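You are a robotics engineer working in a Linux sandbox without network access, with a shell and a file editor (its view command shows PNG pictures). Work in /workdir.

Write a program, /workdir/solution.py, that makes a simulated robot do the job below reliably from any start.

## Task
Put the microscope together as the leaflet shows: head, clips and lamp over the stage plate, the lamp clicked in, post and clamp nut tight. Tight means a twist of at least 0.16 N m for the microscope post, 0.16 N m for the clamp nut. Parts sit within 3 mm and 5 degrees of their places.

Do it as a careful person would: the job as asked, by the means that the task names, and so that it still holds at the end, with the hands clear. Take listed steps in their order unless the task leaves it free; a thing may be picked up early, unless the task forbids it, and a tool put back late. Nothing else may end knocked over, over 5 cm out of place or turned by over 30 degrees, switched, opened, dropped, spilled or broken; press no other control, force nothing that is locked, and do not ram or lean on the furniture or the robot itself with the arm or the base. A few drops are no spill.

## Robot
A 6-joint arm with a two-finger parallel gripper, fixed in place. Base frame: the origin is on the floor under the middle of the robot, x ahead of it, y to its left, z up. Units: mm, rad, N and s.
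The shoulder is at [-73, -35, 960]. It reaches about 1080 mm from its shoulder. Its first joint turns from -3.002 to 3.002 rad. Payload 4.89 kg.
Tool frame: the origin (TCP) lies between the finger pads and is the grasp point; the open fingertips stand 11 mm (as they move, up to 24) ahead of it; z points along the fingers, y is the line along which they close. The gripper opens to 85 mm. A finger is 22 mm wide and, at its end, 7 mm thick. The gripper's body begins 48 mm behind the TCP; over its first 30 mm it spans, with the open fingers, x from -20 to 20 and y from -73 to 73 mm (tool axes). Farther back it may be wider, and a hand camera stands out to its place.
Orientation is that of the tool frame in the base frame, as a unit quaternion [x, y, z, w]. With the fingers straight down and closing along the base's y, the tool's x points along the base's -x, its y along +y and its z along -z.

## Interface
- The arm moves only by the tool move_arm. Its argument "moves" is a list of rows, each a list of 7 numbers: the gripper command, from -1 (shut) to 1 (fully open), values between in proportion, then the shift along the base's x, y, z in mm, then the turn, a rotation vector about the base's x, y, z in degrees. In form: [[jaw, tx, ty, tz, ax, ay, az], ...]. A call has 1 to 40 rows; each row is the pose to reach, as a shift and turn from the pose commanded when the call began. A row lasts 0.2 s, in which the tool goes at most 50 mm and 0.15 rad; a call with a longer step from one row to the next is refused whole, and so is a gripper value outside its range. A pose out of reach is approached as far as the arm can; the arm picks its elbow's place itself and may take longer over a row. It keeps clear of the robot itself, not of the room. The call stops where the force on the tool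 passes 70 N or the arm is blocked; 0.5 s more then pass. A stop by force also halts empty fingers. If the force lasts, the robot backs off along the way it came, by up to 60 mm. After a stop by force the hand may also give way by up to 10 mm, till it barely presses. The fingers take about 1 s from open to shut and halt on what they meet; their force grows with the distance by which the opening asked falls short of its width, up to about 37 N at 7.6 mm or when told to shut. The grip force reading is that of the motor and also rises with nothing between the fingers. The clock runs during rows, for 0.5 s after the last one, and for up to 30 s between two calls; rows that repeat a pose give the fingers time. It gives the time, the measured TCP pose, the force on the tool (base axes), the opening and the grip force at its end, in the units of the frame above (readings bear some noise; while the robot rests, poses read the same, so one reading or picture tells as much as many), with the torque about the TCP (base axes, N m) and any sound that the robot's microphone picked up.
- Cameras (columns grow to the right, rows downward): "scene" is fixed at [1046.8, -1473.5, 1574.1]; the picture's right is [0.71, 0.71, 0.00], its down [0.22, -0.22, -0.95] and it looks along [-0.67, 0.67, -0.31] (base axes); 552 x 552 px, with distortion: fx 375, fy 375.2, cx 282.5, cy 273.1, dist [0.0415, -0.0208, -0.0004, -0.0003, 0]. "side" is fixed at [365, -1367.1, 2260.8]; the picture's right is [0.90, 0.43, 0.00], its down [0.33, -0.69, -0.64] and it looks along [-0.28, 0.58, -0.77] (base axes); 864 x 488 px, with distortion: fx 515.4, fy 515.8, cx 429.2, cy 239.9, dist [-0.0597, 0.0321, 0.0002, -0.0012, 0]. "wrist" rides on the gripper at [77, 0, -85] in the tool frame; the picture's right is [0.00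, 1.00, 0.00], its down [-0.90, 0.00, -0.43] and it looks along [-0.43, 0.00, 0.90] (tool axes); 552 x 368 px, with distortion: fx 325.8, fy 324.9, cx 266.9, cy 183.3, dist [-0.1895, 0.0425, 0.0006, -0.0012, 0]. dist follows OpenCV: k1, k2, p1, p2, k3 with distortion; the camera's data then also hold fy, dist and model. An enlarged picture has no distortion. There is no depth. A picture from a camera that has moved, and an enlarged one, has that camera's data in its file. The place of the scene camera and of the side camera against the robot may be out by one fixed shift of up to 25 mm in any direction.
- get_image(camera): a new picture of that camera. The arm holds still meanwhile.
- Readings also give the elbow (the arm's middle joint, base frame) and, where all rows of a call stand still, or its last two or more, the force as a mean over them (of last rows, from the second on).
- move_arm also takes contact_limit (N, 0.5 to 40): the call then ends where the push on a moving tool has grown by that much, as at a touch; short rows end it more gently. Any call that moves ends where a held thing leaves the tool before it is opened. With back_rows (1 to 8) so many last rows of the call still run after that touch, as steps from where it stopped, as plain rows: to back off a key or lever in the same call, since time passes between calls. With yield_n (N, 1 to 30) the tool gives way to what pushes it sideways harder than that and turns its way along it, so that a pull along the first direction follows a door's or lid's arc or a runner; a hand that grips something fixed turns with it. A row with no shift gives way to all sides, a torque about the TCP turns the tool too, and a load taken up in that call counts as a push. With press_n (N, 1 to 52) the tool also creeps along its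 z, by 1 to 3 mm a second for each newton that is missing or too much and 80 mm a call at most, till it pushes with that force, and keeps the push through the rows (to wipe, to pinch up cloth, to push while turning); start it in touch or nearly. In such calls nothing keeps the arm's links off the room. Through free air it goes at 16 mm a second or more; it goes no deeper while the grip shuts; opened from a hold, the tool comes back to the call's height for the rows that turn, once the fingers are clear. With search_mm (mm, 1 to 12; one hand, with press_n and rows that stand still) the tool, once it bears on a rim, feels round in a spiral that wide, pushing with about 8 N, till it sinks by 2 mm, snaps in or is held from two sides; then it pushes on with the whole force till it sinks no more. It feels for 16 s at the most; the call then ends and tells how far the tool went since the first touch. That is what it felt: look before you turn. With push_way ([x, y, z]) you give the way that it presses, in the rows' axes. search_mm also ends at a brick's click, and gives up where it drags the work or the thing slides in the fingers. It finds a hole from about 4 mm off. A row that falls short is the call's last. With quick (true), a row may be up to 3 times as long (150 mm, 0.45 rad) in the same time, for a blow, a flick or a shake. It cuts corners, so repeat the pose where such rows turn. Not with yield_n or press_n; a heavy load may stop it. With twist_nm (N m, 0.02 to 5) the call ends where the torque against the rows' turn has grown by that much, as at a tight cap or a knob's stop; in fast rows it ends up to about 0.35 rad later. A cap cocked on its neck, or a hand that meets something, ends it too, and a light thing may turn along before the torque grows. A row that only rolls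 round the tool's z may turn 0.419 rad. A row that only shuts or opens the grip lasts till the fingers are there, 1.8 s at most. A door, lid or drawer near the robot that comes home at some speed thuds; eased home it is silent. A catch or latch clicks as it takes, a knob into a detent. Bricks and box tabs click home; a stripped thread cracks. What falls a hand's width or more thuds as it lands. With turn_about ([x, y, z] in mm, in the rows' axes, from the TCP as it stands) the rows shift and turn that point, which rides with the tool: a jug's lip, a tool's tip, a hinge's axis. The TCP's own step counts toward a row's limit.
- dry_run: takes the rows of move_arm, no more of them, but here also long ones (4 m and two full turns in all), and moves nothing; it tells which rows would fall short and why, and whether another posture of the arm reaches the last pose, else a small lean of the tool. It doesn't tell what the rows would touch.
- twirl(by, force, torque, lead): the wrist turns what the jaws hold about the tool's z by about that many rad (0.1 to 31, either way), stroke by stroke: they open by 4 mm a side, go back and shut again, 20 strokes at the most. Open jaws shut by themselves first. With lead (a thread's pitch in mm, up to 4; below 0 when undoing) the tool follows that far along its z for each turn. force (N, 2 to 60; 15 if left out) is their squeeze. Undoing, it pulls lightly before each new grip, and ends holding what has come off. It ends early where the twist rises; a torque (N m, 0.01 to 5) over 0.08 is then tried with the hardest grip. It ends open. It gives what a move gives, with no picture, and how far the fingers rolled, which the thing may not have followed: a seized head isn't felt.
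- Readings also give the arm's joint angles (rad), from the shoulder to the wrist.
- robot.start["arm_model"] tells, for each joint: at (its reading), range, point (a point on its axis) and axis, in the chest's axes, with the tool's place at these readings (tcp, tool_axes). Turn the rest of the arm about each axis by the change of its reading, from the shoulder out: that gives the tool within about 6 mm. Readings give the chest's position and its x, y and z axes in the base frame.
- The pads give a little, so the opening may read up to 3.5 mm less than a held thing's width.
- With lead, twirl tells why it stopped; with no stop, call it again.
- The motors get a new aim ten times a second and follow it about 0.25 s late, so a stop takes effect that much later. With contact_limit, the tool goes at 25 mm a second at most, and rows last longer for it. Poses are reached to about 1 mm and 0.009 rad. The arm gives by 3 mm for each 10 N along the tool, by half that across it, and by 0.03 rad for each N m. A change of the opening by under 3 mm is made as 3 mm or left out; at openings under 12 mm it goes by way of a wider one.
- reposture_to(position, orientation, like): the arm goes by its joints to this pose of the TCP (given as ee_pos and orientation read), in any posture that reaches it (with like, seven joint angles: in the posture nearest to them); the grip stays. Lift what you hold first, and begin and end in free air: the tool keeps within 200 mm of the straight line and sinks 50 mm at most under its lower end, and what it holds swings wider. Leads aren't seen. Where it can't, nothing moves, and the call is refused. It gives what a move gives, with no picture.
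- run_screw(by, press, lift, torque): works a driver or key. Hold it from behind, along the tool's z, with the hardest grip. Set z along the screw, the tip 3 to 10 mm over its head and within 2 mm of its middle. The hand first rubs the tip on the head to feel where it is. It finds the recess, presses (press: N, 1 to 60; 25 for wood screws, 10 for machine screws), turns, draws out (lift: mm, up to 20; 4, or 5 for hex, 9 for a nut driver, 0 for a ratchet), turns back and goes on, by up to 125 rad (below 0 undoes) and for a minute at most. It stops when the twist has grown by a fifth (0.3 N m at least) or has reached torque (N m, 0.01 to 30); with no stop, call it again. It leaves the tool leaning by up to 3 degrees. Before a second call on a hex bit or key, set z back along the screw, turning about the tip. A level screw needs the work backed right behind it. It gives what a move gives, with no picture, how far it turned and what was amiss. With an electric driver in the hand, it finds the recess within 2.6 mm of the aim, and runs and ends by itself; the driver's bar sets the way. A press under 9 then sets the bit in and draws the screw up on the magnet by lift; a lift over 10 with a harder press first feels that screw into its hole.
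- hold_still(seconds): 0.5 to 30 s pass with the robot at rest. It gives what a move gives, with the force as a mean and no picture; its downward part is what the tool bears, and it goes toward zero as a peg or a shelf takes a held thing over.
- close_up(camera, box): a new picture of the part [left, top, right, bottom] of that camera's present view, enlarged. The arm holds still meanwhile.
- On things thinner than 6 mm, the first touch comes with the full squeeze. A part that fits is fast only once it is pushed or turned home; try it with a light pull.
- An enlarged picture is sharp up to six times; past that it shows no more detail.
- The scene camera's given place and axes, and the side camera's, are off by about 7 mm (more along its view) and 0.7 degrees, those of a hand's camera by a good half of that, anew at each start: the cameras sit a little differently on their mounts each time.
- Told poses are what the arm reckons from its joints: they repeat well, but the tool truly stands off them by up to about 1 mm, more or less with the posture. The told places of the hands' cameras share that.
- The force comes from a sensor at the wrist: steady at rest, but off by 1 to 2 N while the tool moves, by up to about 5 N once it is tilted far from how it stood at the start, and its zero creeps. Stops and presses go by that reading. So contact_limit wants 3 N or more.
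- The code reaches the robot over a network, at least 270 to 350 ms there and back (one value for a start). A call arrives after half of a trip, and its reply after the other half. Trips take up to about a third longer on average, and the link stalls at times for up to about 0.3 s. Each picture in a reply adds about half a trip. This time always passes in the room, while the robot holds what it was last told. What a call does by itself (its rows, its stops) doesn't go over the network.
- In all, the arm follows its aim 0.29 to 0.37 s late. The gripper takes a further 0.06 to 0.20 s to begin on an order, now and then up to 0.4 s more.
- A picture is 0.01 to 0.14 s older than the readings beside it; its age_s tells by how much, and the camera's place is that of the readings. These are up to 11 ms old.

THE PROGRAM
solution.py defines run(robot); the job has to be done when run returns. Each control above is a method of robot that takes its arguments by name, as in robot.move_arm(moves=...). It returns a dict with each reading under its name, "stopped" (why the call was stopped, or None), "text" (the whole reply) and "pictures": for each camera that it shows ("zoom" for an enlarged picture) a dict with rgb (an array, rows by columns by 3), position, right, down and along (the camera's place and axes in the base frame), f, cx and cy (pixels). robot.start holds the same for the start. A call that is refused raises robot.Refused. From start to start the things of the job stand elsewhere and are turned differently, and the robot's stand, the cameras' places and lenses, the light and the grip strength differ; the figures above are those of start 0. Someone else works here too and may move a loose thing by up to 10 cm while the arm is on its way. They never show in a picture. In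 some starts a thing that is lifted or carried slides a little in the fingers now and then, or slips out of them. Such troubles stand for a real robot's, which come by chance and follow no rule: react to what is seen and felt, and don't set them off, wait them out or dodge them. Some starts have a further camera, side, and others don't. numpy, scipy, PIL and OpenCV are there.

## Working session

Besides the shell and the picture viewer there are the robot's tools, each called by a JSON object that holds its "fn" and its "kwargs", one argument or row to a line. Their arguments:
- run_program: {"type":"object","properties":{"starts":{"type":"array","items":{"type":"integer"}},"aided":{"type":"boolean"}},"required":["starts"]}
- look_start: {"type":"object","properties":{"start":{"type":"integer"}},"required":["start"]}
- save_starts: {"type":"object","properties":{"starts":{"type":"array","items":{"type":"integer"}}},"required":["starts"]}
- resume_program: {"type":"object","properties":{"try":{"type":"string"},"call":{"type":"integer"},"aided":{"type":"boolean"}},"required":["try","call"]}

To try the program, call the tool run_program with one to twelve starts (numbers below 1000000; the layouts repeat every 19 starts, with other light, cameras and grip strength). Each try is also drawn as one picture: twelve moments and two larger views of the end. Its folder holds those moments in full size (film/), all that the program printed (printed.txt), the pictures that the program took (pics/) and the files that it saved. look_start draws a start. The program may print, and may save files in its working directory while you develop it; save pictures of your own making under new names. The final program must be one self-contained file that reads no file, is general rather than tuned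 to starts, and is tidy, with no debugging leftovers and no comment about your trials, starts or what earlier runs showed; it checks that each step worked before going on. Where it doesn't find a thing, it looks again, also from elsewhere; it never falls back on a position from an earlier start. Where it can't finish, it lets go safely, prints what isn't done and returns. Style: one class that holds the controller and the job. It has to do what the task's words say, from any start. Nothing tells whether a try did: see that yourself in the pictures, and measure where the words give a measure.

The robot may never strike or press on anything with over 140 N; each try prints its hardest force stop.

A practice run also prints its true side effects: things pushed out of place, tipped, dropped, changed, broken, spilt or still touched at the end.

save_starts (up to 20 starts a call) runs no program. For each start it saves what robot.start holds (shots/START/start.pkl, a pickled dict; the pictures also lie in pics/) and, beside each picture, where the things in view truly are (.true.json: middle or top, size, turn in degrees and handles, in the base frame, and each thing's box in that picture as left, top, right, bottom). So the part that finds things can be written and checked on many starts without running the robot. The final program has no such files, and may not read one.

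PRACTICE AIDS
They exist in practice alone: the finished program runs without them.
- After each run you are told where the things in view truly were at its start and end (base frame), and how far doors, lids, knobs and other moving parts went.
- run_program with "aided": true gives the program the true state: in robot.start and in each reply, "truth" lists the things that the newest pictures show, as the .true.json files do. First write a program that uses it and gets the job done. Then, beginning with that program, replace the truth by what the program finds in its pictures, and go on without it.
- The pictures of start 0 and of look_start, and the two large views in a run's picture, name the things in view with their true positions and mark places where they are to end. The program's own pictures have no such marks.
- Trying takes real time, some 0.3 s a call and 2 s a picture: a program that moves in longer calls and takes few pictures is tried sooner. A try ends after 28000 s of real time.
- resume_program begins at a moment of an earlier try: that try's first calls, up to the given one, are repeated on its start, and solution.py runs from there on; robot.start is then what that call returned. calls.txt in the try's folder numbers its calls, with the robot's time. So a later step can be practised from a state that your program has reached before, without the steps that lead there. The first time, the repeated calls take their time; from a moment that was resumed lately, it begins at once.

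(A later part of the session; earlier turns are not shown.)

View /workdir/pics/m2.png

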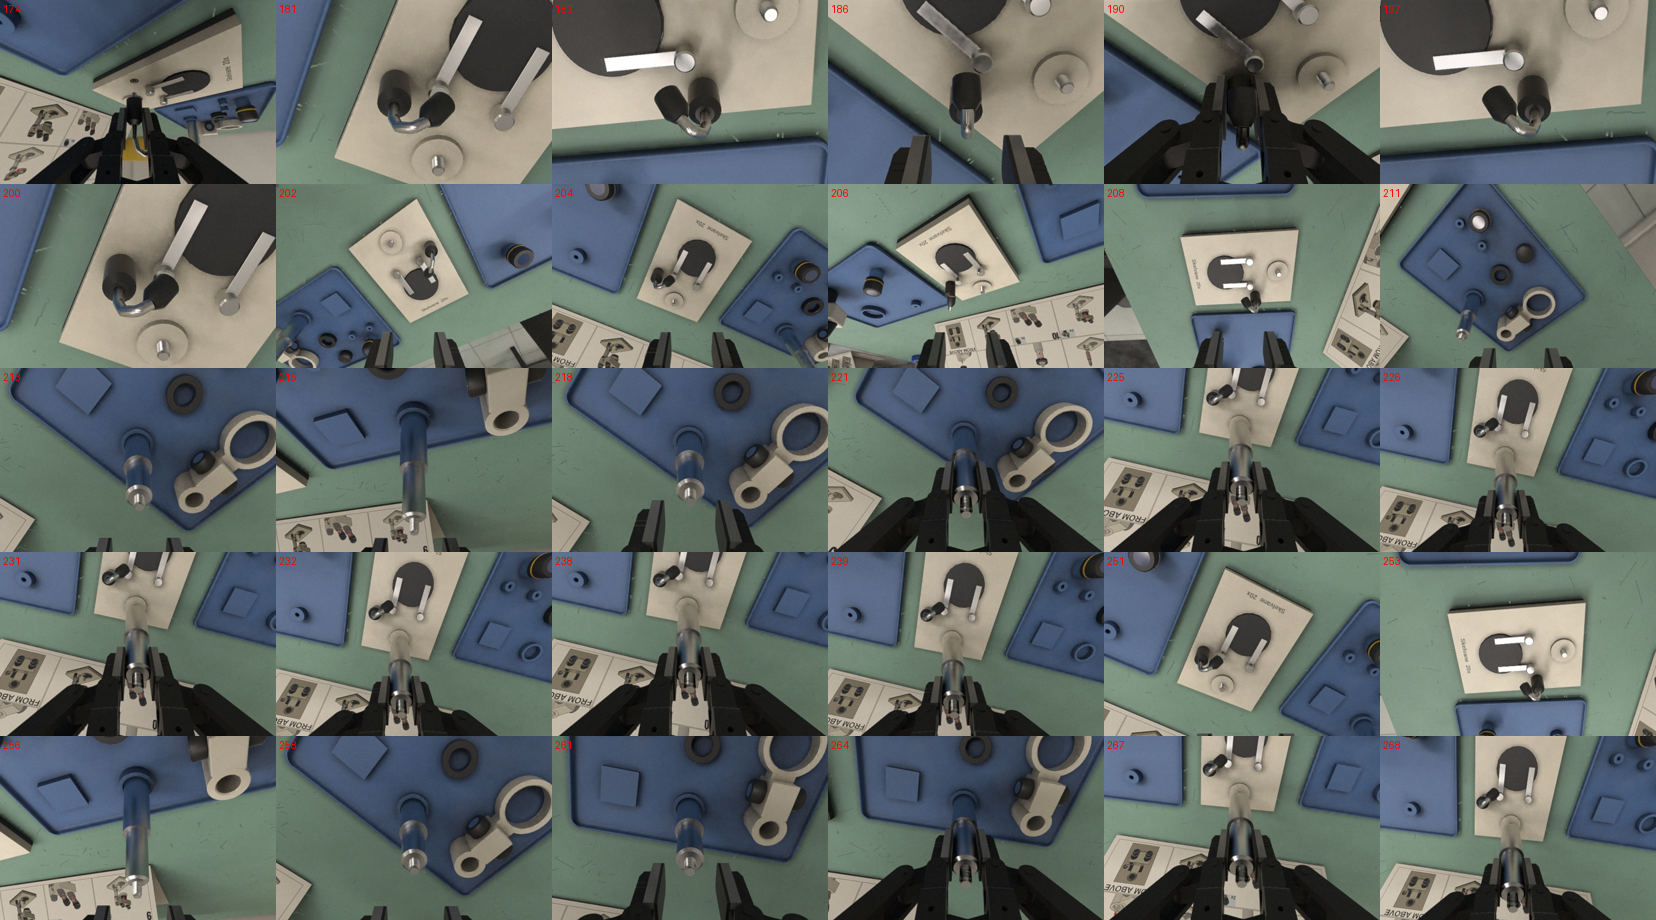

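{"fn": "run_program", "kwargs": {
  "starts": [270,271,272,273,274,275,276,277,278,279,280,281]
}}

```text
start 270: the program ran to its end; ended at 721 s after 254 calls; force stops 0; side effects: none; picture: runs/067_start270/film.png
truly, at the start (base frame, mm): round stage plate middle [264.0, 801.0, 754.0], turned -34.0 degrees; stage clip middle [192.0, 737.0, 758.0], turned -34.0 degrees; stage clip middle [230.0, 711.0, 758.0], turned -34.0 degrees; stop ring middle [178.0, 793.0, 750.0], turned 131.0 degrees; focus arm middle [105.0, 861.0, 764.0], turned -34.0 degrees; microscope head middle [518.0, 338.0, 797.0], turned 20.0 degrees; eyepiece middle [380.0, 435.0, 766.0], turned -50.0 degrees; eyepiece middle [519.0, 454.0, 766.0], turned -49.0 degrees; spot lamp middle [449.0, 460.0, 752.0], turned -12.0 degrees; microscope post middle [203.0, 855.0, 811.0], turned -34.0 degrees; clamp nut middle [132.0, 750.0, 753.0], turned -34.0 degrees; microscope foot middle [357.0, 626.0, 759.0], turned -45.0 degrees
truly, at the end (base frame, mm): round stage plate middle [339.0, 608.0, 762.0], turned -68.0 degrees; stage clip middle [190.0, 697.0, 749.0], turned 128.0 degrees; stage clip middle [230.0, 711.0, 758.0], turned -34.0 degrees; stop ring middle [178.0, 793.0, 750.0], turned 131.0 degrees; focus arm middle [105.0, 861.0, 764.0], turned -34.0 degrees; microscope head middle [518.0, 338.0, 797.0], turned 20.0 degrees; eyepiece middle [380.0, 435.0, 766.0], turned -50.0 degrees; eyepiece middle [519.0, 454.0, 766.0], turned -49.0 degrees; spot lamp middle [449.0, 460.0, 752.0], turned -12.0 degrees; microscope post middle [203.0, 855.0, 811.0], turned -34.0 degrees; clamp nut middle [132.0, 750.0, 753.0], turned -34.0 degrees; blue parts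 tray middle [168.0, 812.0, 748.0], turned -34.0 degrees; microscope foot middle [357.0, 626.0, 759.0], turned -45.0 degrees; microscope leaflet middle [559.0, 796.0, 873.0], turned -49.0 degrees
clip 1: it slipped out of the fingers
clip 1: the fingers did not close on it as they should
clip 1: the fingers did not close on it as they should
clip 1: it slipped out of the fingers
clip 1: there is no way to grip it
clip 1: there is no way to grip it
clip 1: there is no way to grip it
Stopped: the clip 1 could not be fitted.
Not done: clip 1, clip 2, lamp, post, ring, arm, nut, head, eyepiece 1, eyepiece 2.

start 271: the program ran to its end; ended at 1199 s after 423 calls; force stops 0; side effects: none; picture: runs/067_start271/film.png
truly, at the start (base frame, mm): round stage plate middle [232.0, 797.0, 754.0], turned -47.0 degrees; stage clip middle [127.0, 721.0, 752.0], turned -36.0 degrees; stage clip middle [179.0, 716.0, 758.0], turned -47.0 degrees; stop ring middle [134.0, 815.0, 750.0], turned -47.0 degrees; focus arm middle [91.0, 891.0, 764.0], turned -47.0 degrees; microscope head middle [525.0, 447.0, 797.0], turned -39.0 degrees; eyepiece middle [360.0, 466.0, 766.0], turned -39.0 degrees; eyepiece middle [467.0, 415.0, 766.0], turned 51.0 degrees; spot lamp middle [430.0, 528.0, 752.0], turned -130.0 degrees; microscope post middle [185.0, 863.0, 811.0], turned -47.0 degrees; clamp nut middle [92.0, 776.0, 753.0], turned -47.0 degrees
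truly, at the end (base frame, mm): round stage plate middle [304.0, 643.0, 762.0], turned -63.0 degrees; stage clip middle [333.0, 643.0, 763.0], turned -45.0 degrees; stage clip middle [303.0, 672.0, 763.0], turned -45.0 degrees; stop ring middle [363.0, 702.0, 842.0], turned -55.0 degrees; focus arm middle [330.0, 668.0, 868.0], turned -45.0 degrees; microscope head middle [304.0, 643.0, 889.0], turned -45.0 degrees; eyepiece middle [274.0, 653.0, 937.0], turned -29.0 degrees; eyepiece middle [313.0, 613.0, 937.0], turned 66.0 degrees; spot lamp middle [358.0, 645.0, 788.0], turned -45.0 degrees; microscope post middle [363.0, 702.0, 833.0], turned -58.0 degrees; clamp nut middle [363.0, 702.0, 897.0], turned -175.0 degrees; microscope foot middle [322.0, 661.0, 759.0], turned -45.0 degrees; microscope leaflet middle [467.0, 910.0, 873.0], turned -35.0 degrees; blue parts tray middle [461.0, 455.0, 748.0], turned -39.0 degrees; blue parts tray middle [142.0, 829.0, 748.0], turned -47.0 degrees
The microscope is assembled.

start 272: the program ran to its end; ended at 1234 s after 423 calls; force stops 0; side effects: none; picture: runs/067_start272/film.png
truly, at the start (base frame, mm): round stage plate middle [547.0, 449.0, 754.0], turned -104.0 degrees; stage clip middle [462.0, 495.0, 758.0], turned -104.0 degrees; stage clip middle [451.0, 450.0, 758.0], turned -104.0 degrees; stop ring middle [509.0, 542.0, 750.0], turned -104.0 degrees; focus arm middle [550.0, 619.0, 764.0], turned -104.0 degrees; microscope head middle [570.0, 65.0, 797.0], turned 105.0 degrees; eyepiece middle [438.0, 100.0, 766.0], turned -76.0 degrees; eyepiece middle [502.0, 78.0, 766.0], turned 113.0 degrees; spot lamp middle [484.0, -6.0, 752.0], turned -165.0 degrees; microscope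 post middle [577.0, 524.0, 811.0], turned -104.0 degrees; clamp nut middle [454.0, 556.0, 753.0], turned -104.0 degrees; blue parts tray middle [525.0, 543.0, 748.0], turned -104.0 degrees
truly, at the end (base frame, mm): round stage plate middle [520.0, 290.0, 762.0], turned -103.0 degrees; stage clip middle [540.0, 269.0, 763.0], turned -89.0 degrees; stage clip middle [540.0, 311.0, 763.0], turned -90.0 degrees; stop ring middle [603.0, 289.0, 842.0], turned -125.0 degrees; focus arm middle [556.0, 290.0, 868.0], turned -91.0 degrees; microscope head middle [520.0, 290.0, 889.0], turned -90.0 degrees; eyepiece middle [506.0, 318.0, 937.0], turned -72.0 degrees; eyepiece middle [506.0, 262.0, 937.0], turned 120.0 degrees; spot lamp middle [559.0, 253.0, 788.0], turned -91.0 degrees; microscope post middle [603.0, 290.0, 833.0], turned -119.0 degrees; clamp nut middle [603.0, 290.0, 897.0], turned 146.0 degrees; microscope foot middle [545.0, 290.0, 759.0], turned -90.0 degrees; microscope leaflet middle [806.0, 287.0, 873.0], turned -84.0 degrees; blue parts tray middle [512.0, 31.0, 748.0], turned -76.0 degrees
The microscope is assembled.

start 273: the program ran to its end; ended at 1254 s after 439 calls; force stops 0; side effects: none; picture: runs/067_start273/film.png
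truly, at the start (base frame, mm): round stage plate middle [265.0, 753.0, 754.0], turned -45.0 degrees; stage clip middle [215.0, 670.0, 758.0], turned -45.0 degrees; stop ring middle [157.0, 789.0, 750.0], turned -134.0 degrees; focus arm middle [120.0, 841.0, 764.0], turned -45.0 degrees; microscope head middle [518.0, 354.0, 797.0], turned 82.0 degrees; eyepiece middle [402.0, 469.0, 766.0], turned -52.0 degrees; eyepiece middle [453.0, 449.0, 766.0], turned -32.0 degrees; spot lamp middle [502.0, 501.0, 753.0], turned -9.0 degrees; microscope post middle [216.0, 817.0, 811.0], turned -45.0 degrees; clamp nut middle [126.0, 727.0, 753.0], turned -45.0 degrees; blue parts tray middle [498.0, 435.0, 748.0], turned -52.0 degrees; microscope foot middle [357.0, 626.0, 759.0], turned -45.0 degrees
truly, at the end (base frame, mm): round stage plate middle [340.0, 608.0, 762.0], turned -55.0 degrees; stage clip middle [368.0, 607.0, 763.0], turned -46.0 degrees; stage clip middle [339.0, 637.0, 763.0], turned -45.0 degrees; stop ring middle [398.0, 666.0, 842.0], turned 158.0 degrees; focus arm middle [365.0, 634.0, 868.0], turned -45.0 degrees; microscope head middle [339.0, 608.0, 889.0], turned -45.0 degrees; eyepiece middle [309.0, 618.0, 937.0], turned -37.0 degrees; eyepiece middle [348.0, 578.0, 937.0], turned -32.0 degrees; spot lamp middle [393.0, 610.0, 788.0], turned -45.0 degrees; microscope post middle [398.0, 667.0, 833.0], turned -68.0 degrees; clamp nut middle [398.0, 667.0, 897.0], turned 171.0 degrees; microscope foot middle [357.0, 626.0, 759.0], turned -45.0 degrees; microscope leaflet middle [536.0, 865.0, 873.0], turned -27.0 degrees; blue parts tray middle [173.0, 781.0, 748.0], turned -45.0 degrees; blue parts tray middle [498.0, 435.0, 748.0],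 turned -52.0 degrees
The microscope is assembled.

start 274: the program ran to its end; ended at 1274 s after 457 calls; force stops 0; side effects: none; picture: runs/067_start274/film.png
truly, at the start (base frame, mm): round stage plate middle [231.0, 720.0, 754.0], turned -43.0 degrees; stage clip middle [149.0, 667.0, 758.0], turned -43.0 degrees; stage clip middle [183.0, 636.0, 758.0], turned -43.0 degrees; stop ring middle [141.0, 717.0, 750.0], turned 132.0 degrees; focus arm middle [83.0, 804.0, 764.0], turned -43.0 degrees; microscope head middle [501.0, 344.0, 797.0], turned 65.0 degrees; eyepiece middle [382.0, 427.0, 766.0], turned -41.0 degrees; eyepiece middle [414.0, 391.0, 766.0], turned 132.0 degrees; spot lamp middle [450.0, 445.0, 752.0], turned 149.0 degrees; microscope post middle [180.0, 782.0, 811.0], turned -43.0 degrees; clamp nut middle [92.0, 690.0, 753.0], turned -43.0 degrees
truly, at the end (base frame, mm): round stage plate middle [304.0, 573.0, 762.0], turned -56.0 degrees; stage clip middle [333.0, 572.0, 763.0], turned -45.0 degrees; stage clip middle [303.0, 602.0, 763.0], turned -45.0 degrees; stop ring middle [363.0, 631.0, 842.0], turned 117.0 degrees; focus arm middle [330.0, 598.0, 868.0], turned -44.0 degrees; microscope head middle [305.0, 571.0, 889.0], turned -44.0 degrees; eyepiece middle [316.0, 542.0, 937.0], turned -34.0 degrees; eyepiece middle [276.0, 581.0, 937.0], turned -171.0 degrees; spot lamp middle [358.0, 574.0, 788.0], turned -45.0 degrees; microscope post middle [363.0, 631.0, 833.0], turned -59.0 degrees; clamp nut middle [363.0, 631.0, 897.0], turned -166.0 degrees; microscope foot middle [322.0, 591.0, 759.0], turned -45.0 degrees; microscope leaflet middle [447.0, 824.0, 873.0], turned -51.0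 degrees; blue parts tray middle [138.0, 746.0, 748.0], turned -43.0 degrees; blue parts tray middle [482.0, 414.0, 748.0], turned -41.0 degrees
The microscope is assembled.

start 275: the program ran to its end; ended at 1267 s after 471 calls; force stops 0; side effects: none; picture: runs/067_start275/film.png
truly, at the start (base frame, mm): round stage plate middle [230.0, 859.0, 754.0], turned -45.0 degrees; stage clip middle [147.0, 809.0, 758.0], turned -45.0 degrees; stage clip middle [180.0, 776.0, 758.0], turned -45.0 degrees; stop ring middle [142.0, 882.0, 750.0], turned -45.0 degrees; focus arm middle [85.0, 947.0, 764.0], turned -45.0 degrees; microscope head middle [556.0, 550.0, 797.0], turned -52.0 degrees; eyepiece middle [400.0, 605.0, 766.0], turned -52.0 degrees; eyepiece middle [483.0, 649.0, 766.0], turned 87.0 degrees; spot lamp middle [483.0, 523.0, 752.0], turned 89.0 degrees; microscope post middle [180.0, 923.0, 811.0], turned -45.0 degrees; clamp nut middle [91.0, 833.0, 753.0], turned -45.0 degrees; blue parts tray middle [496.0, 572.0, 748.0], turned -52.0 degrees; microscope foot middle [322.0, 732.0, 759.0], turned -45.0 degrees
truly, at the end (base frame, mm): round stage plate middle [304.0, 714.0, 762.0], turned -58.0 degrees; stage clip middle [333.0, 713.0, 763.0], turned -45.0 degrees; stage clip middle [303.0, 743.0, 763.0], turned -46.0 degrees; stop ring middle [363.0, 772.0, 842.0], turned -62.0 degrees; focus arm middle [330.0, 740.0, 868.0], turned -45.0 degrees; microscope head middle [303.0, 714.0, 889.0], turned -45.0 degrees; eyepiece middle [313.0, 684.0, 937.0], turned -44.0 degrees; eyepiece middle [273.0, 724.0, 937.0], turned 84.0 degrees; spot lamp middle [358.0, 716.0, 788.0], turned -45.0 degrees; microscope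 post middle [363.0, 773.0, 833.0], turned -68.0 degrees; clamp nut middle [363.0, 773.0, 897.0], turned -170.0 degrees; microscope foot middle [322.0, 732.0, 759.0], turned -45.0 degrees; microscope leaflet middle [479.0, 957.0, 873.0], turned -49.0 degrees; blue parts tray middle [496.0, 572.0, 748.0], turned -52.0 degrees; blue parts tray middle [138.0, 887.0, 748.0], turned -45.0 degrees
The microscope is assembled.

start 276: the program ran to its end; ended at 1362 s after 484 calls; force stops 0; side effects: none; picture: runs/067_start276/film.png
truly, at the start (base frame, mm): round stage plate middle [230.0, 788.0, 754.0], turned -45.0 degrees; stop ring middle [131.0, 803.0, 750.0], turned -45.0 degrees; focus arm middle [85.0, 877.0, 764.0], turned -45.0 degrees; microscope head middle [540.0, 462.0, 797.0], turned -45.0 degrees; eyepiece middle [378.0, 499.0, 766.0], turned -45.0 degrees; eyepiece middle [397.0, 457.0, 766.0], turned -39.0 degrees; spot lamp middle [512.0, 543.0, 752.0], turned 71.0 degrees; microscope post middle [180.0, 852.0, 811.0], turned -45.0 degrees; clamp nut middle [91.0, 762.0, 753.0], turned -45.0 degrees; blue parts tray middle [477.0, 477.0, 748.0], turned -45.0 degrees
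truly, at the end (base frame, mm): round stage plate middle [304.0, 644.0, 762.0], turned -163.0 degrees; stage clip middle [304.0, 673.0, 763.0], turned -45.0 degrees; stage clip middle [334.0, 643.0, 763.0], turned -45.0 degrees; stop ring middle [363.0, 702.0, 842.0], turned -73.0 degrees; focus arm middle [329.0, 669.0, 868.0], turned -46.0 degrees; microscope head middle [303.0, 644.0, 889.0], turned -46.0 degrees; eyepiece middle [313.0, 614.0, 937.0], turned -38.0 degrees; eyepiece middle [274.0, 654.0, 937.0], turned -80.0 degrees; spot lamp middle [358.0, 645.0, 788.0], turned -45.0 degrees; microscope post middle [363.0, 702.0, 833.0], turned -58.0 degrees; clamp nut middle [363.0, 702.0, 897.0], turned -177.0 degrees; microscope foot middle [322.0, 661.0, 759.0], turned -45.0 degrees; microscope leaflet middle [518.0, 869.0, 873.0], turned -37.0 degrees; blue parts tray middle [477.0, 477.0, 748.0], turned -45.0 degrees; blue parts tray middle [138.0, 817.0, 748.0], turned -45.0 degrees
truly, parts that move: brown mailer front wall turns from 90 (shut) to 0 (open) degrees: 0 at the start, 0 to 0 on the way, 0 at the end
plate: it slipped out of the fingers
The microscope is assembled.

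start 277: the program ran to its end; ended at 1400 s after 522 calls; force stops 0; side effects: none; picture: runs/067_start277/film.png
truly, at the start (base frame, mm): round stage plate middle [159.0, 788.0, 754.0], turned -45.0 degrees; stage clip middle [69.0, 769.0, 752.0], turned -39.0 degrees; stage clip middle [109.0, 706.0, 758.0], turned -45.0 degrees; stop ring middle [78.0, 808.0, 750.0], turned -127.0 degrees; focus arm middle [14.0, 877.0, 764.0], turned -45.0 degrees; microscope head middle [473.0, 476.0, 797.0], turned -48.0 degrees; eyepiece middle [314.0, 521.0, 766.0], turned -48.0 degrees; eyepiece middle [381.0, 418.0, 766.0], turned -66.0 degrees; spot lamp middle [363.0, 525.0, 752.0], turned -147.0 degrees; microscope post middle [110.0, 852.0, 811.0], turned -45.0 degrees; clamp nut middle [39.0, 773.0, 753.0], turned -69.0 degrees
truly, at the end (base frame, mm): round stage plate middle [233.0, 644.0, 762.0], turned -46.0 degrees; stage clip middle [262.0, 643.0, 763.0], turned -46.0 degrees; stage clip middle [233.0, 673.0, 763.0], turned -45.0 degrees; stop ring middle [292.0, 702.0, 842.0], turned -151.0 degrees; focus arm middle [259.0, 669.0, 868.0], turned -45.0 degrees; microscope head middle [233.0, 644.0, 889.0], turned -46.0 degrees; eyepiece middle [203.0, 654.0, 937.0], turned -70.0 degrees; eyepiece middle [242.0, 614.0, 937.0], turned -64.0 degrees; spot lamp middle [287.0, 645.0, 788.0], turned -45.0 degrees; microscope post middle [292.0, 702.0, 833.0], turned -68.0 degrees; clamp nut middle [292.0, 702.0, 897.0], turned -154.0 degrees; microscope foot middle [251.0, 661.0, 759.0], turned -45.0 degrees; microscope leaflet middle [434.0, 885.0, 873.0], turned -50.0 degrees; blue parts tray middle [67.0, 817.0, 748.0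], turned -45.0 degrees; blue parts tray middle [411.0, 495.0, 748.0], turned -48.0 degrees
The microscope is assembled.

start 278: the program ran to its end; ended at 1323 s after 478 calls; force stops 0; side effects: none; picture: runs/067_start278/film.png
truly, at the start (base frame, mm): round stage plate middle [159.0, 718.0, 754.0], turned -45.0 degrees; stage clip middle [76.0, 668.0, 758.0], turned -45.0 degrees; stage clip middle [109.0, 635.0, 758.0], turned -45.0 degrees; stop ring middle [60.0, 732.0, 750.0], turned -45.0 degrees; focus arm middle [14.0, 806.0, 764.0], turned -45.0 degrees; microscope head middle [434.0, 334.0, 797.0], turned -95.0 degrees; eyepiece middle [307.0, 384.0, 766.0], turned -31.0 degrees; eyepiece middle [381.0, 433.0, 766.0], turned -146.0 degrees; spot lamp middle [515.0, 416.0, 752.0], turned 54.0 degrees; microscope post middle [110.0, 781.0, 811.0], turned -45.0 degrees; clamp nut middle [20.0, 692.0, 753.0], turned -45.0 degrees; blue parts tray middle [67.0, 746.0, 748.0], turned -45.0 degrees; microscope foot middle [251.0, 590.0, 759.0], turned -45.0 degrees
truly, at the end (base frame, mm): round stage plate middle [234.0, 572.0, 762.0], turned -91.0 degrees; stage clip middle [262.0, 572.0, 763.0], turned -45.0 degrees; stage clip middle [232.0, 602.0, 763.0], turned -45.0 degrees; stop ring middle [292.0, 631.0, 842.0], turned -74.0 degrees; focus arm middle [259.0, 598.0, 868.0], turned -45.0 degrees; microscope head middle [234.0, 572.0, 889.0], turned -43.0 degrees; eyepiece middle [244.0, 542.0, 937.0], turned -19.0 degrees; eyepiece middle [204.0, 581.0, 937.0], turned -124.0 degrees; spot lamp middle [287.0, 574.0, 788.0], turned -45.0 degrees; microscope post middle [292.0, 631.0, 833.0], turned -54.0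 degrees; clamp nut middle [292.0, 631.0, 897.0], turned -169.0 degrees; microscope foot middle [251.0, 590.0, 759.0], turned -45.0 degrees; blue parts tray middle [408.0, 387.0, 748.0], turned -31.0 degrees; blue parts tray middle [67.0, 746.0, 748.0], turned -45.0 degrees
truly, parts that move: brown mailer front wall turns from 90 (shut) to 0 (open) degrees: 0 at the start, 0 to 0 on the way, 0 at the end; brown mailer right front ear turns from 90 (shut) to 0 (open) degrees: -0 at the start, -0 to -0 on the way, -0 at the end
The microscope is assembled.

start 279: the program ran to its end; ended at 1246 s after 438 calls; force stops 0; side effects: none; picture: runs/067_start279/film.png
truly, at the start (base frame, mm): round stage plate middle [207.0, 697.0, 754.0], turned -43.0 degrees; stage clip middle [126.0, 643.0, 758.0], turned -43.0 degrees; stage clip middle [160.0, 612.0, 758.0], turned -43.0 degrees; stop ring middle [107.0, 707.0, 750.0], turned -43.0 degrees; focus arm middle [58.0, 779.0, 764.0], turned -43.0 degrees; microscope head middle [465.0, 290.0, 797.0], turned 13.0 degrees; eyepiece middle [373.0, 422.0, 766.0], turned -58.0 degrees; eyepiece middle [433.0, 379.0, 766.0], turned 76.0 degrees; spot lamp middle [440.0, 445.0, 752.0], turned -149.0 degrees; microscope post middle [155.0, 758.0, 811.0], turned -43.0 degrees; clamp nut middle [69.0, 665.0, 753.0], turned -43.0 degrees; microscope foot middle [286.0, 555.0, 759.0], turned -45.0 degrees; blue parts tray middle [465.0, 379.0, 748.0], turned -58.0 degrees; microscope leaflet middle [497.0, 717.0, 873.0], turned -47.0 degrees
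truly, at the end (base frame, mm): round stage plate middle [268.0, 538.0, 762.0], turned -65.0 degrees; stage clip middle [268.0, 566.0, 763.0], turned -45.0 degrees; stage clip middle [297.0, 537.0, 763.0], turned -45.0 degrees; stop ring middle [327.0, 596.0, 842.0], turned -79.0 degrees; focus arm middle [294.0, 563.0, 868.0], turned -45.0 degrees; microscope head middle [268.0, 537.0, 889.0], turned -46.0 degrees; eyepiece middle [239.0, 547.0, 937.0], turned -42.0 degrees; eyepiece middle [278.0, 507.0, 937.0], turned 93.0 degrees; spot lamp middle [323.0, 539.0, 788.0], turned -45.0 degrees; microscope post middle [327.0, 596.0, 833.0], turned -58.0 degrees; clamp nut middle [327.0, 596.0, 897.0], turned -179.0 degrees; microscope leaflet middle [497.0, 717.0, 873.0], turned -47.0 degrees; microscope foot middle [286.0, 555.0, 759.0], turned -45.0 degrees; blue parts tray middle [465.0, 379.0, 748.0], turned -58.0 degrees; blue parts tray middle [114.0, 721.0, 748.0], turned -43.0 degrees
The microscope is assembled.

start 280: the program ran to its end; ended at 1230 s after 436 calls; force stops 0; side effects: none; picture: runs/067_start280/film.png
truly, at the start (base frame, mm): round stage plate middle [230.0, 788.0, 754.0], turned -45.0 degrees; stage clip middle [147.0, 738.0, 758.0], turned -45.0 degrees; stage clip middle [180.0, 706.0, 758.0], turned -45.0 degrees; stop ring middle [131.0, 803.0, 750.0], turned -45.0 degrees; focus arm middle [85.0, 877.0, 764.0], turned -45.0 degrees; microscope head middle [513.0, 513.0, 797.0], turned -143.0 degrees; eyepiece middle [373.0, 490.0, 766.0], turned -47.0 degrees; eyepiece middle [430.0, 468.0, 766.0], turned 81.0 degrees; spot lamp middle [486.0, 374.0, 752.0], turned 155.0 degrees; microscope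 post middle [180.0, 852.0, 811.0], turned -45.0 degrees; clamp nut middle [91.0, 762.0, 753.0], turned -45.0 degrees; microscope foot middle [322.0, 661.0, 759.0], turned -45.0 degrees; blue parts tray middle [471.0, 465.0, 748.0], turned -47.0 degrees; microscope leaflet middle [497.0, 861.0, 873.0], turned -31.0 degrees; blue parts tray middle [138.0, 817.0, 748.0], turned -45.0 degrees
truly, at the end (base frame, mm): round stage plate middle [304.0, 644.0, 762.0], turned -61.0 degrees; stage clip middle [304.0, 673.0, 763.0], turned -45.0 degrees; stage clip middle [333.0, 643.0, 763.0], turned -45.0 degrees; stop ring middle [363.0, 702.0, 842.0], turned -54.0 degrees; focus arm middle [330.0, 669.0, 868.0], turned -45.0 degrees; microscope head middle [304.0, 643.0, 889.0], turned -45.0 degrees; eyepiece middle [274.0, 652.0, 937.0], turned -42.0 degrees; eyepiece middle [314.0, 613.0, 937.0], turned 95.0 degrees; spot lamp middle [358.0, 645.0, 788.0], turned -45.0 degrees; microscope post middle [363.0, 702.0, 833.0], turned -49.0 degrees; clamp nut middle [363.0, 702.0, 897.0], turned -173.0 degrees; microscope foot middle [322.0, 661.0, 759.0], turned -45.0 degrees; microscope leaflet middle [497.0, 861.0, 873.0], turned -31.0 degrees; blue parts tray middle [138.0, 817.0, 748.0], turned -45.0 degrees; blue parts tray middle [471.0, 465.0, 748.0], turned -47.0 degrees
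The microscope is assembled.

start 281: the program ran to its end; ended at 1330 s after 480 calls; force stops 0; side effects: none; picture: runs/067_start281/film.png
truly, at the start (base frame, mm): round stage plate middle [159.0, 718.0, 754.0], turned -45.0 degrees; stage clip middle [96.0, 640.0, 752.0], turned -49.0 degrees; stage clip middle [109.0, 635.0, 758.0], turned -45.0 degrees; stop ring middle [67.0, 747.0, 750.0], turned 75.0 degrees; focus arm middle [14.0, 806.0, 764.0], turned -45.0 degrees; microscope head middle [486.0, 395.0, 797.0], turned -50.0 degrees; eyepiece middle [328.0, 446.0, 766.0], turned -50.0 degrees; eyepiece middle [417.0, 333.0, 766.0], turned 82.0 degrees; spot lamp middle [355.0, 386.0, 752.0], turned -175.0 degrees; microscope post middle [110.0, 781.0, 811.0], turned -45.0 degrees; clamp nut middle [20.0, 692.0, 753.0], turned -45.0 degrees
truly, at the end (base frame, mm): round stage plate middle [233.0, 573.0, 762.0], turned -68.0 degrees; stage clip middle [262.0, 573.0, 763.0], turned -46.0 degrees; stage clip middle [233.0, 602.0, 763.0], turned -46.0 degrees; stop ring middle [292.0, 631.0, 842.0], turned 59.0 degrees; focus arm middle [259.0, 598.0, 868.0], turned -45.0 degrees; microscope head middle [233.0, 572.0, 889.0], turned -46.0 degrees; eyepiece middle [204.0, 582.0, 937.0], turned -53.0 degrees; eyepiece middle [243.0, 542.0, 937.0], turned 92.0 degrees; spot lamp middle [287.0, 575.0, 788.0], turned -45.0 degrees; microscope post middle [292.0, 631.0, 833.0], turned -56.0 degrees; clamp nut middle [292.0, 631.0, 897.0], turned -172.0 degrees; microscope foot middle [251.0, 590.0, 759.0], turned -45.0 degrees; microscope leaflet middle [481.0, 774.0, 873.0], turned -34.0 degrees; blue parts tray middle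 [425.0, 416.0, 748.0], turned -50.0 degrees; blue parts tray middle [67.0, 746.0, 748.0], turned -45.0 degrees
The microscope is assembled.
```

```bash
cd /workdir; cmp solution.py dev/bak12/solution.py && echo same; wc -l solution.py; ls runs | tail -5; ls runs/067_start270; cat runs/067_start270/printed.txt; cat /tmp/m2.py
```

```text
same
1832 solution.py
067_start277
067_start278
067_start279
067_start280
067_start281
calls.txt
film
film.png
pics
printed.txt
solution.py
clip 1: it slipped out of the fingers
clip 1: the fingers did not close on it as they should
clip 1: the fingers did not close on it as they should
clip 1: it slipped out of the fingers
clip 1: there is no way to grip it
clip 1: there is no way to grip it
clip 1: there is no way to grip it
Stopped: the clip 1 could not be fitted.
Not done: clip 1, clip 2, lamp, post, ring, arm, nut, head, eyepiece 1, eyepiece 2.
import sys, glob, os
from PIL import Image, ImageDraw
d, lo, hi, out = sys.argv[1], int(sys.argv[2]), int(sys.argv[3]), sys.argv[4]
fs = [f for f in sorted(glob.glob(d+'/pics/*.png')) if lo <= int(os.path.basename(f).split('_')[0]) <= hi]
W,H=276,184; cols=6; rows=(len(fs)+cols-1)//cols
M=Image.new('RGB',(W*cols,H*rows))
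for i,f in enumerate(fs):
    im=Image.open(f).convert('RGB').resize((W,H)); ImageDraw.Draw(im).text((3,3),os.path.basename(f)[:3],fill=(255,0,0)); M.paste(im,(W*(i%cols),H*(i//cols)))
M.save(out)
```

```bash
cd /workdir; cat runs/067_start270/calls.txt | cut -c1-170 | head -220; ls runs/067_start270/pics | wc -l
```

```text
1 3.5 s move_arm
2 3.8 s close_up
3 8.9 s move_arm
4 9.3 s close_up
5 12.7 s move_arm
6 13.1 s close_up
7 15.4 s move_arm
8 15.8 s close_up
9 19.1 s move_arm
10 19.6 s close_up
11 22.9 s move_arm
12 23.3 s close_up
13 25.6 s move_arm
14 26.0 s close_up
15 29.4 s move_arm
16 29.7 s close_up
17 35.3 s move_arm
18 35.7 s close_up
19 39.7 s move_arm
20 40.1 s close_up
21 44.0 s move_arm
22 44.4 s close_up
23 48.5 s move_arm
24 48.9 s close_up
25 53.6 s move_arm
26 53.9 s close_up
27 59.2 s move_arm
28 59.5 s close_up
29 64.5 s move_arm
30 64.9 s close_up
31 80.9 s move_arm
32 81.3 s close_up
33 84.3 s move_arm
34 84.7 s close_up
35 89.8 s move_arm
36 90.2 s close_up
37 92.6 s move_arm
38 98.3 s move_arm
39 98.7 s close_up
40 103.6 s move_arm
41 106.1 s move_arm
42 106.4 s close_up
43 108.8 s move_arm
44 112.8 s move_arm
45 113.2 s close_up
46 113.8 s close_up
47 116.8 s move_arm
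48 118.3 s move_arm
49 119.9 s move_arm
50 121.9 s move_arm
51 124.0 s move_arm
52 124.4 s close_up
53 128.8 s move_arm
54 129.1 s close_up
55 133.8 s move_arm
56 134.1 s close_up
57 136.8 s move_arm
58 137.2 s close_up
59 142.2 s move_arm
60 142.6 s close_up
61 144.9 s move_arm
62 149.2 s move_arm
63 149.5 s close_up
64 152.3 s move_arm
65 154.3 s move_arm
66 154.7 s close_up
67 157.1 s move_arm
68 159.1 s move_arm
69 161.3 s move_arm
70 164.0 s move_arm
71 164.4 s close_up
72 169.6 s move_arm
73 169.9 s close_up
74 173.3 s move_arm
75 173.6 s close_up
76 178.8 s move_arm
77 179.1 s close_up
78 184.1 s move_arm
79 184.5 s close_up
80 193.7 s move_arm
81 194.0 s close_up
82 199.1 s move_arm
83 199.6 s close_up
84 202.4 s move_arm
85 202.9 s close_up
86 207.1 s move_arm
87 207.5 s close_up
88 212.5 s move_arm
89 212.8 s close_up
90 226.2 s move_arm
91 229.4 s move_arm
92 229.7 s close_up
93 232.6 s move_arm
94 234.6 s move_arm
95 236.2 s move_arm
96 238.2 s move_arm
97 241.7 s move_arm
98 242.0 s close_up
99 247.2 s move_arm
100 247.6 s close_up
101 250.8 s move_arm
102 251.3 s close_up
103 256.4 s move_arm
104 256.8 s close_up
105 262.0 s move_arm
106 262.4 s close_up
107 267.6 s move_arm
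108 268.0 s close_up
109 273.0 s move_arm
110 273.4 s close_up
111 285.9 s move_arm
112 288.0 s move_arm
113 288.4 s close_up
114 291.2 s move_arm
115 293.2 s move_arm
116 294.9 s move_arm
117 297.0 s move_arm
118 299.7 s move_arm
119 300.1 s close_up
120 305.2 s move_arm
121 305.6 s close_up
122 309.2 s move_arm
123 309.6 s close_up
124 314.6 s move_arm
125 315.0 s close_up
126 317.4 s move_arm
127 317.8 s close_up
128 322.8 s move_arm
129 323.1 s close_up
130 328.1 s move_arm
131 328.6 s close_up
132 340.8 s move_arm
133 343.9 s move_arm
134 344.3 s close_up
135 347.1 s move_arm
136 349.1 s move_arm
137 349.5 s close_up
138 351.8 s move_arm
139 358.5 s move_arm
140 358.9 s close_up
141 361.5 s move_arm
142 363.0 s move_arm
143 364.8 s move_arm
144 366.9 s move_arm
145 370.0 s move_arm
146 370.3 s close_up
147 375.3 s move_arm
148 375.7 s close_up
149 378.3 s move_arm
150 378.7 s close_up
151 383.6 s move_arm
152 384.1 s close_up
153 389.1 s move_arm
154 389.5 s close_up
155 408.1 s move_arm
156 412.4 s move_arm
157 412.8 s close_up
158 415.7 s move_arm
159 417.7 s move_arm
160 418.1 s close_up
161 420.4 s move_arm
162 422.6 s move_arm
163 424.8 s move_arm
164 427.5 s move_arm
165 427.8 s close_up
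166 433.1 s move_arm
167 433.4 s close_up
168 436.6 s move_arm
169 436.9 s close_up
170 442.1 s move_arm
171 442.5 s close_up
172 447.4 s move_arm
173 447.7 s close_up
174 454.1 s move_arm
175 454.5 s close_up
176 459.5 s move_arm
177 459.9 s close_up
178 462.1 s move_arm
179 462.5 s close_up
180 467.5 s move_arm
181 467.9 s close_up
182 473.0 s move_arm
183 473.3 s close_up
184 485.2 s move_arm
185 485.7 s close_up
186 490.7 s move_arm
187 491.1 s close_up
188 493.4 s move_arm
189 493.7 s close_up
190 498.7 s move_arm
191 499.1 s close_up
192 504.1 s move_arm
193 504.4 s close_up
194 514.5 s move_arm
195 514.9 s close_up
196 519.9 s move_arm
197 520.3 s close_up
198 525.8 s move_arm
199 526.2 s close_up
200 532.9 s move_arm
201 533.2 s close_up
202 538.2 s move_arm
203 538.6 s close_up
204 544.2 s move_arm
205 544.7 s close_up
206 549.7 s move_arm
207 550.1 s close_up
208 555.4 s move_arm
209 555.8 s close_up
210 566.1 s move_arm
211 566.5 s close_up
212 571.7 s move_arm
213 572.1 s close_up
214 577.1 s move_arm
215 577.5 s close_up
216 583.6 s move_arm
217 584.0 s close_up
218 589.0 s move_arm
219 589.4 s close_up
220 591.7 s move_arm
226
```

```bash
cd /workdir; python3 /tmp/m2.py /workdir/runs/067_start270 52 140 /workdir/pics/m2.png; python3 /tmp/m2.py /workdir/runs/067_start270 140 230 /workdir/pics/m3.png; ls runs/067_start270/pics | head -20
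```

```text
000_scene.json
000_scene.png
000_side.json
000_side.png
000_wrist.json
000_wrist.png
002_zoom.json
002_zoom.png
005_zoom.json
005_zoom.png
007_zoom.json
007_zoom.png
010_zoom.json
010_zoom.png
012_zoom.json
012_zoom.png
015_zoom.json
015_zoom.png
017_zoom.json
017_zoom.png
```

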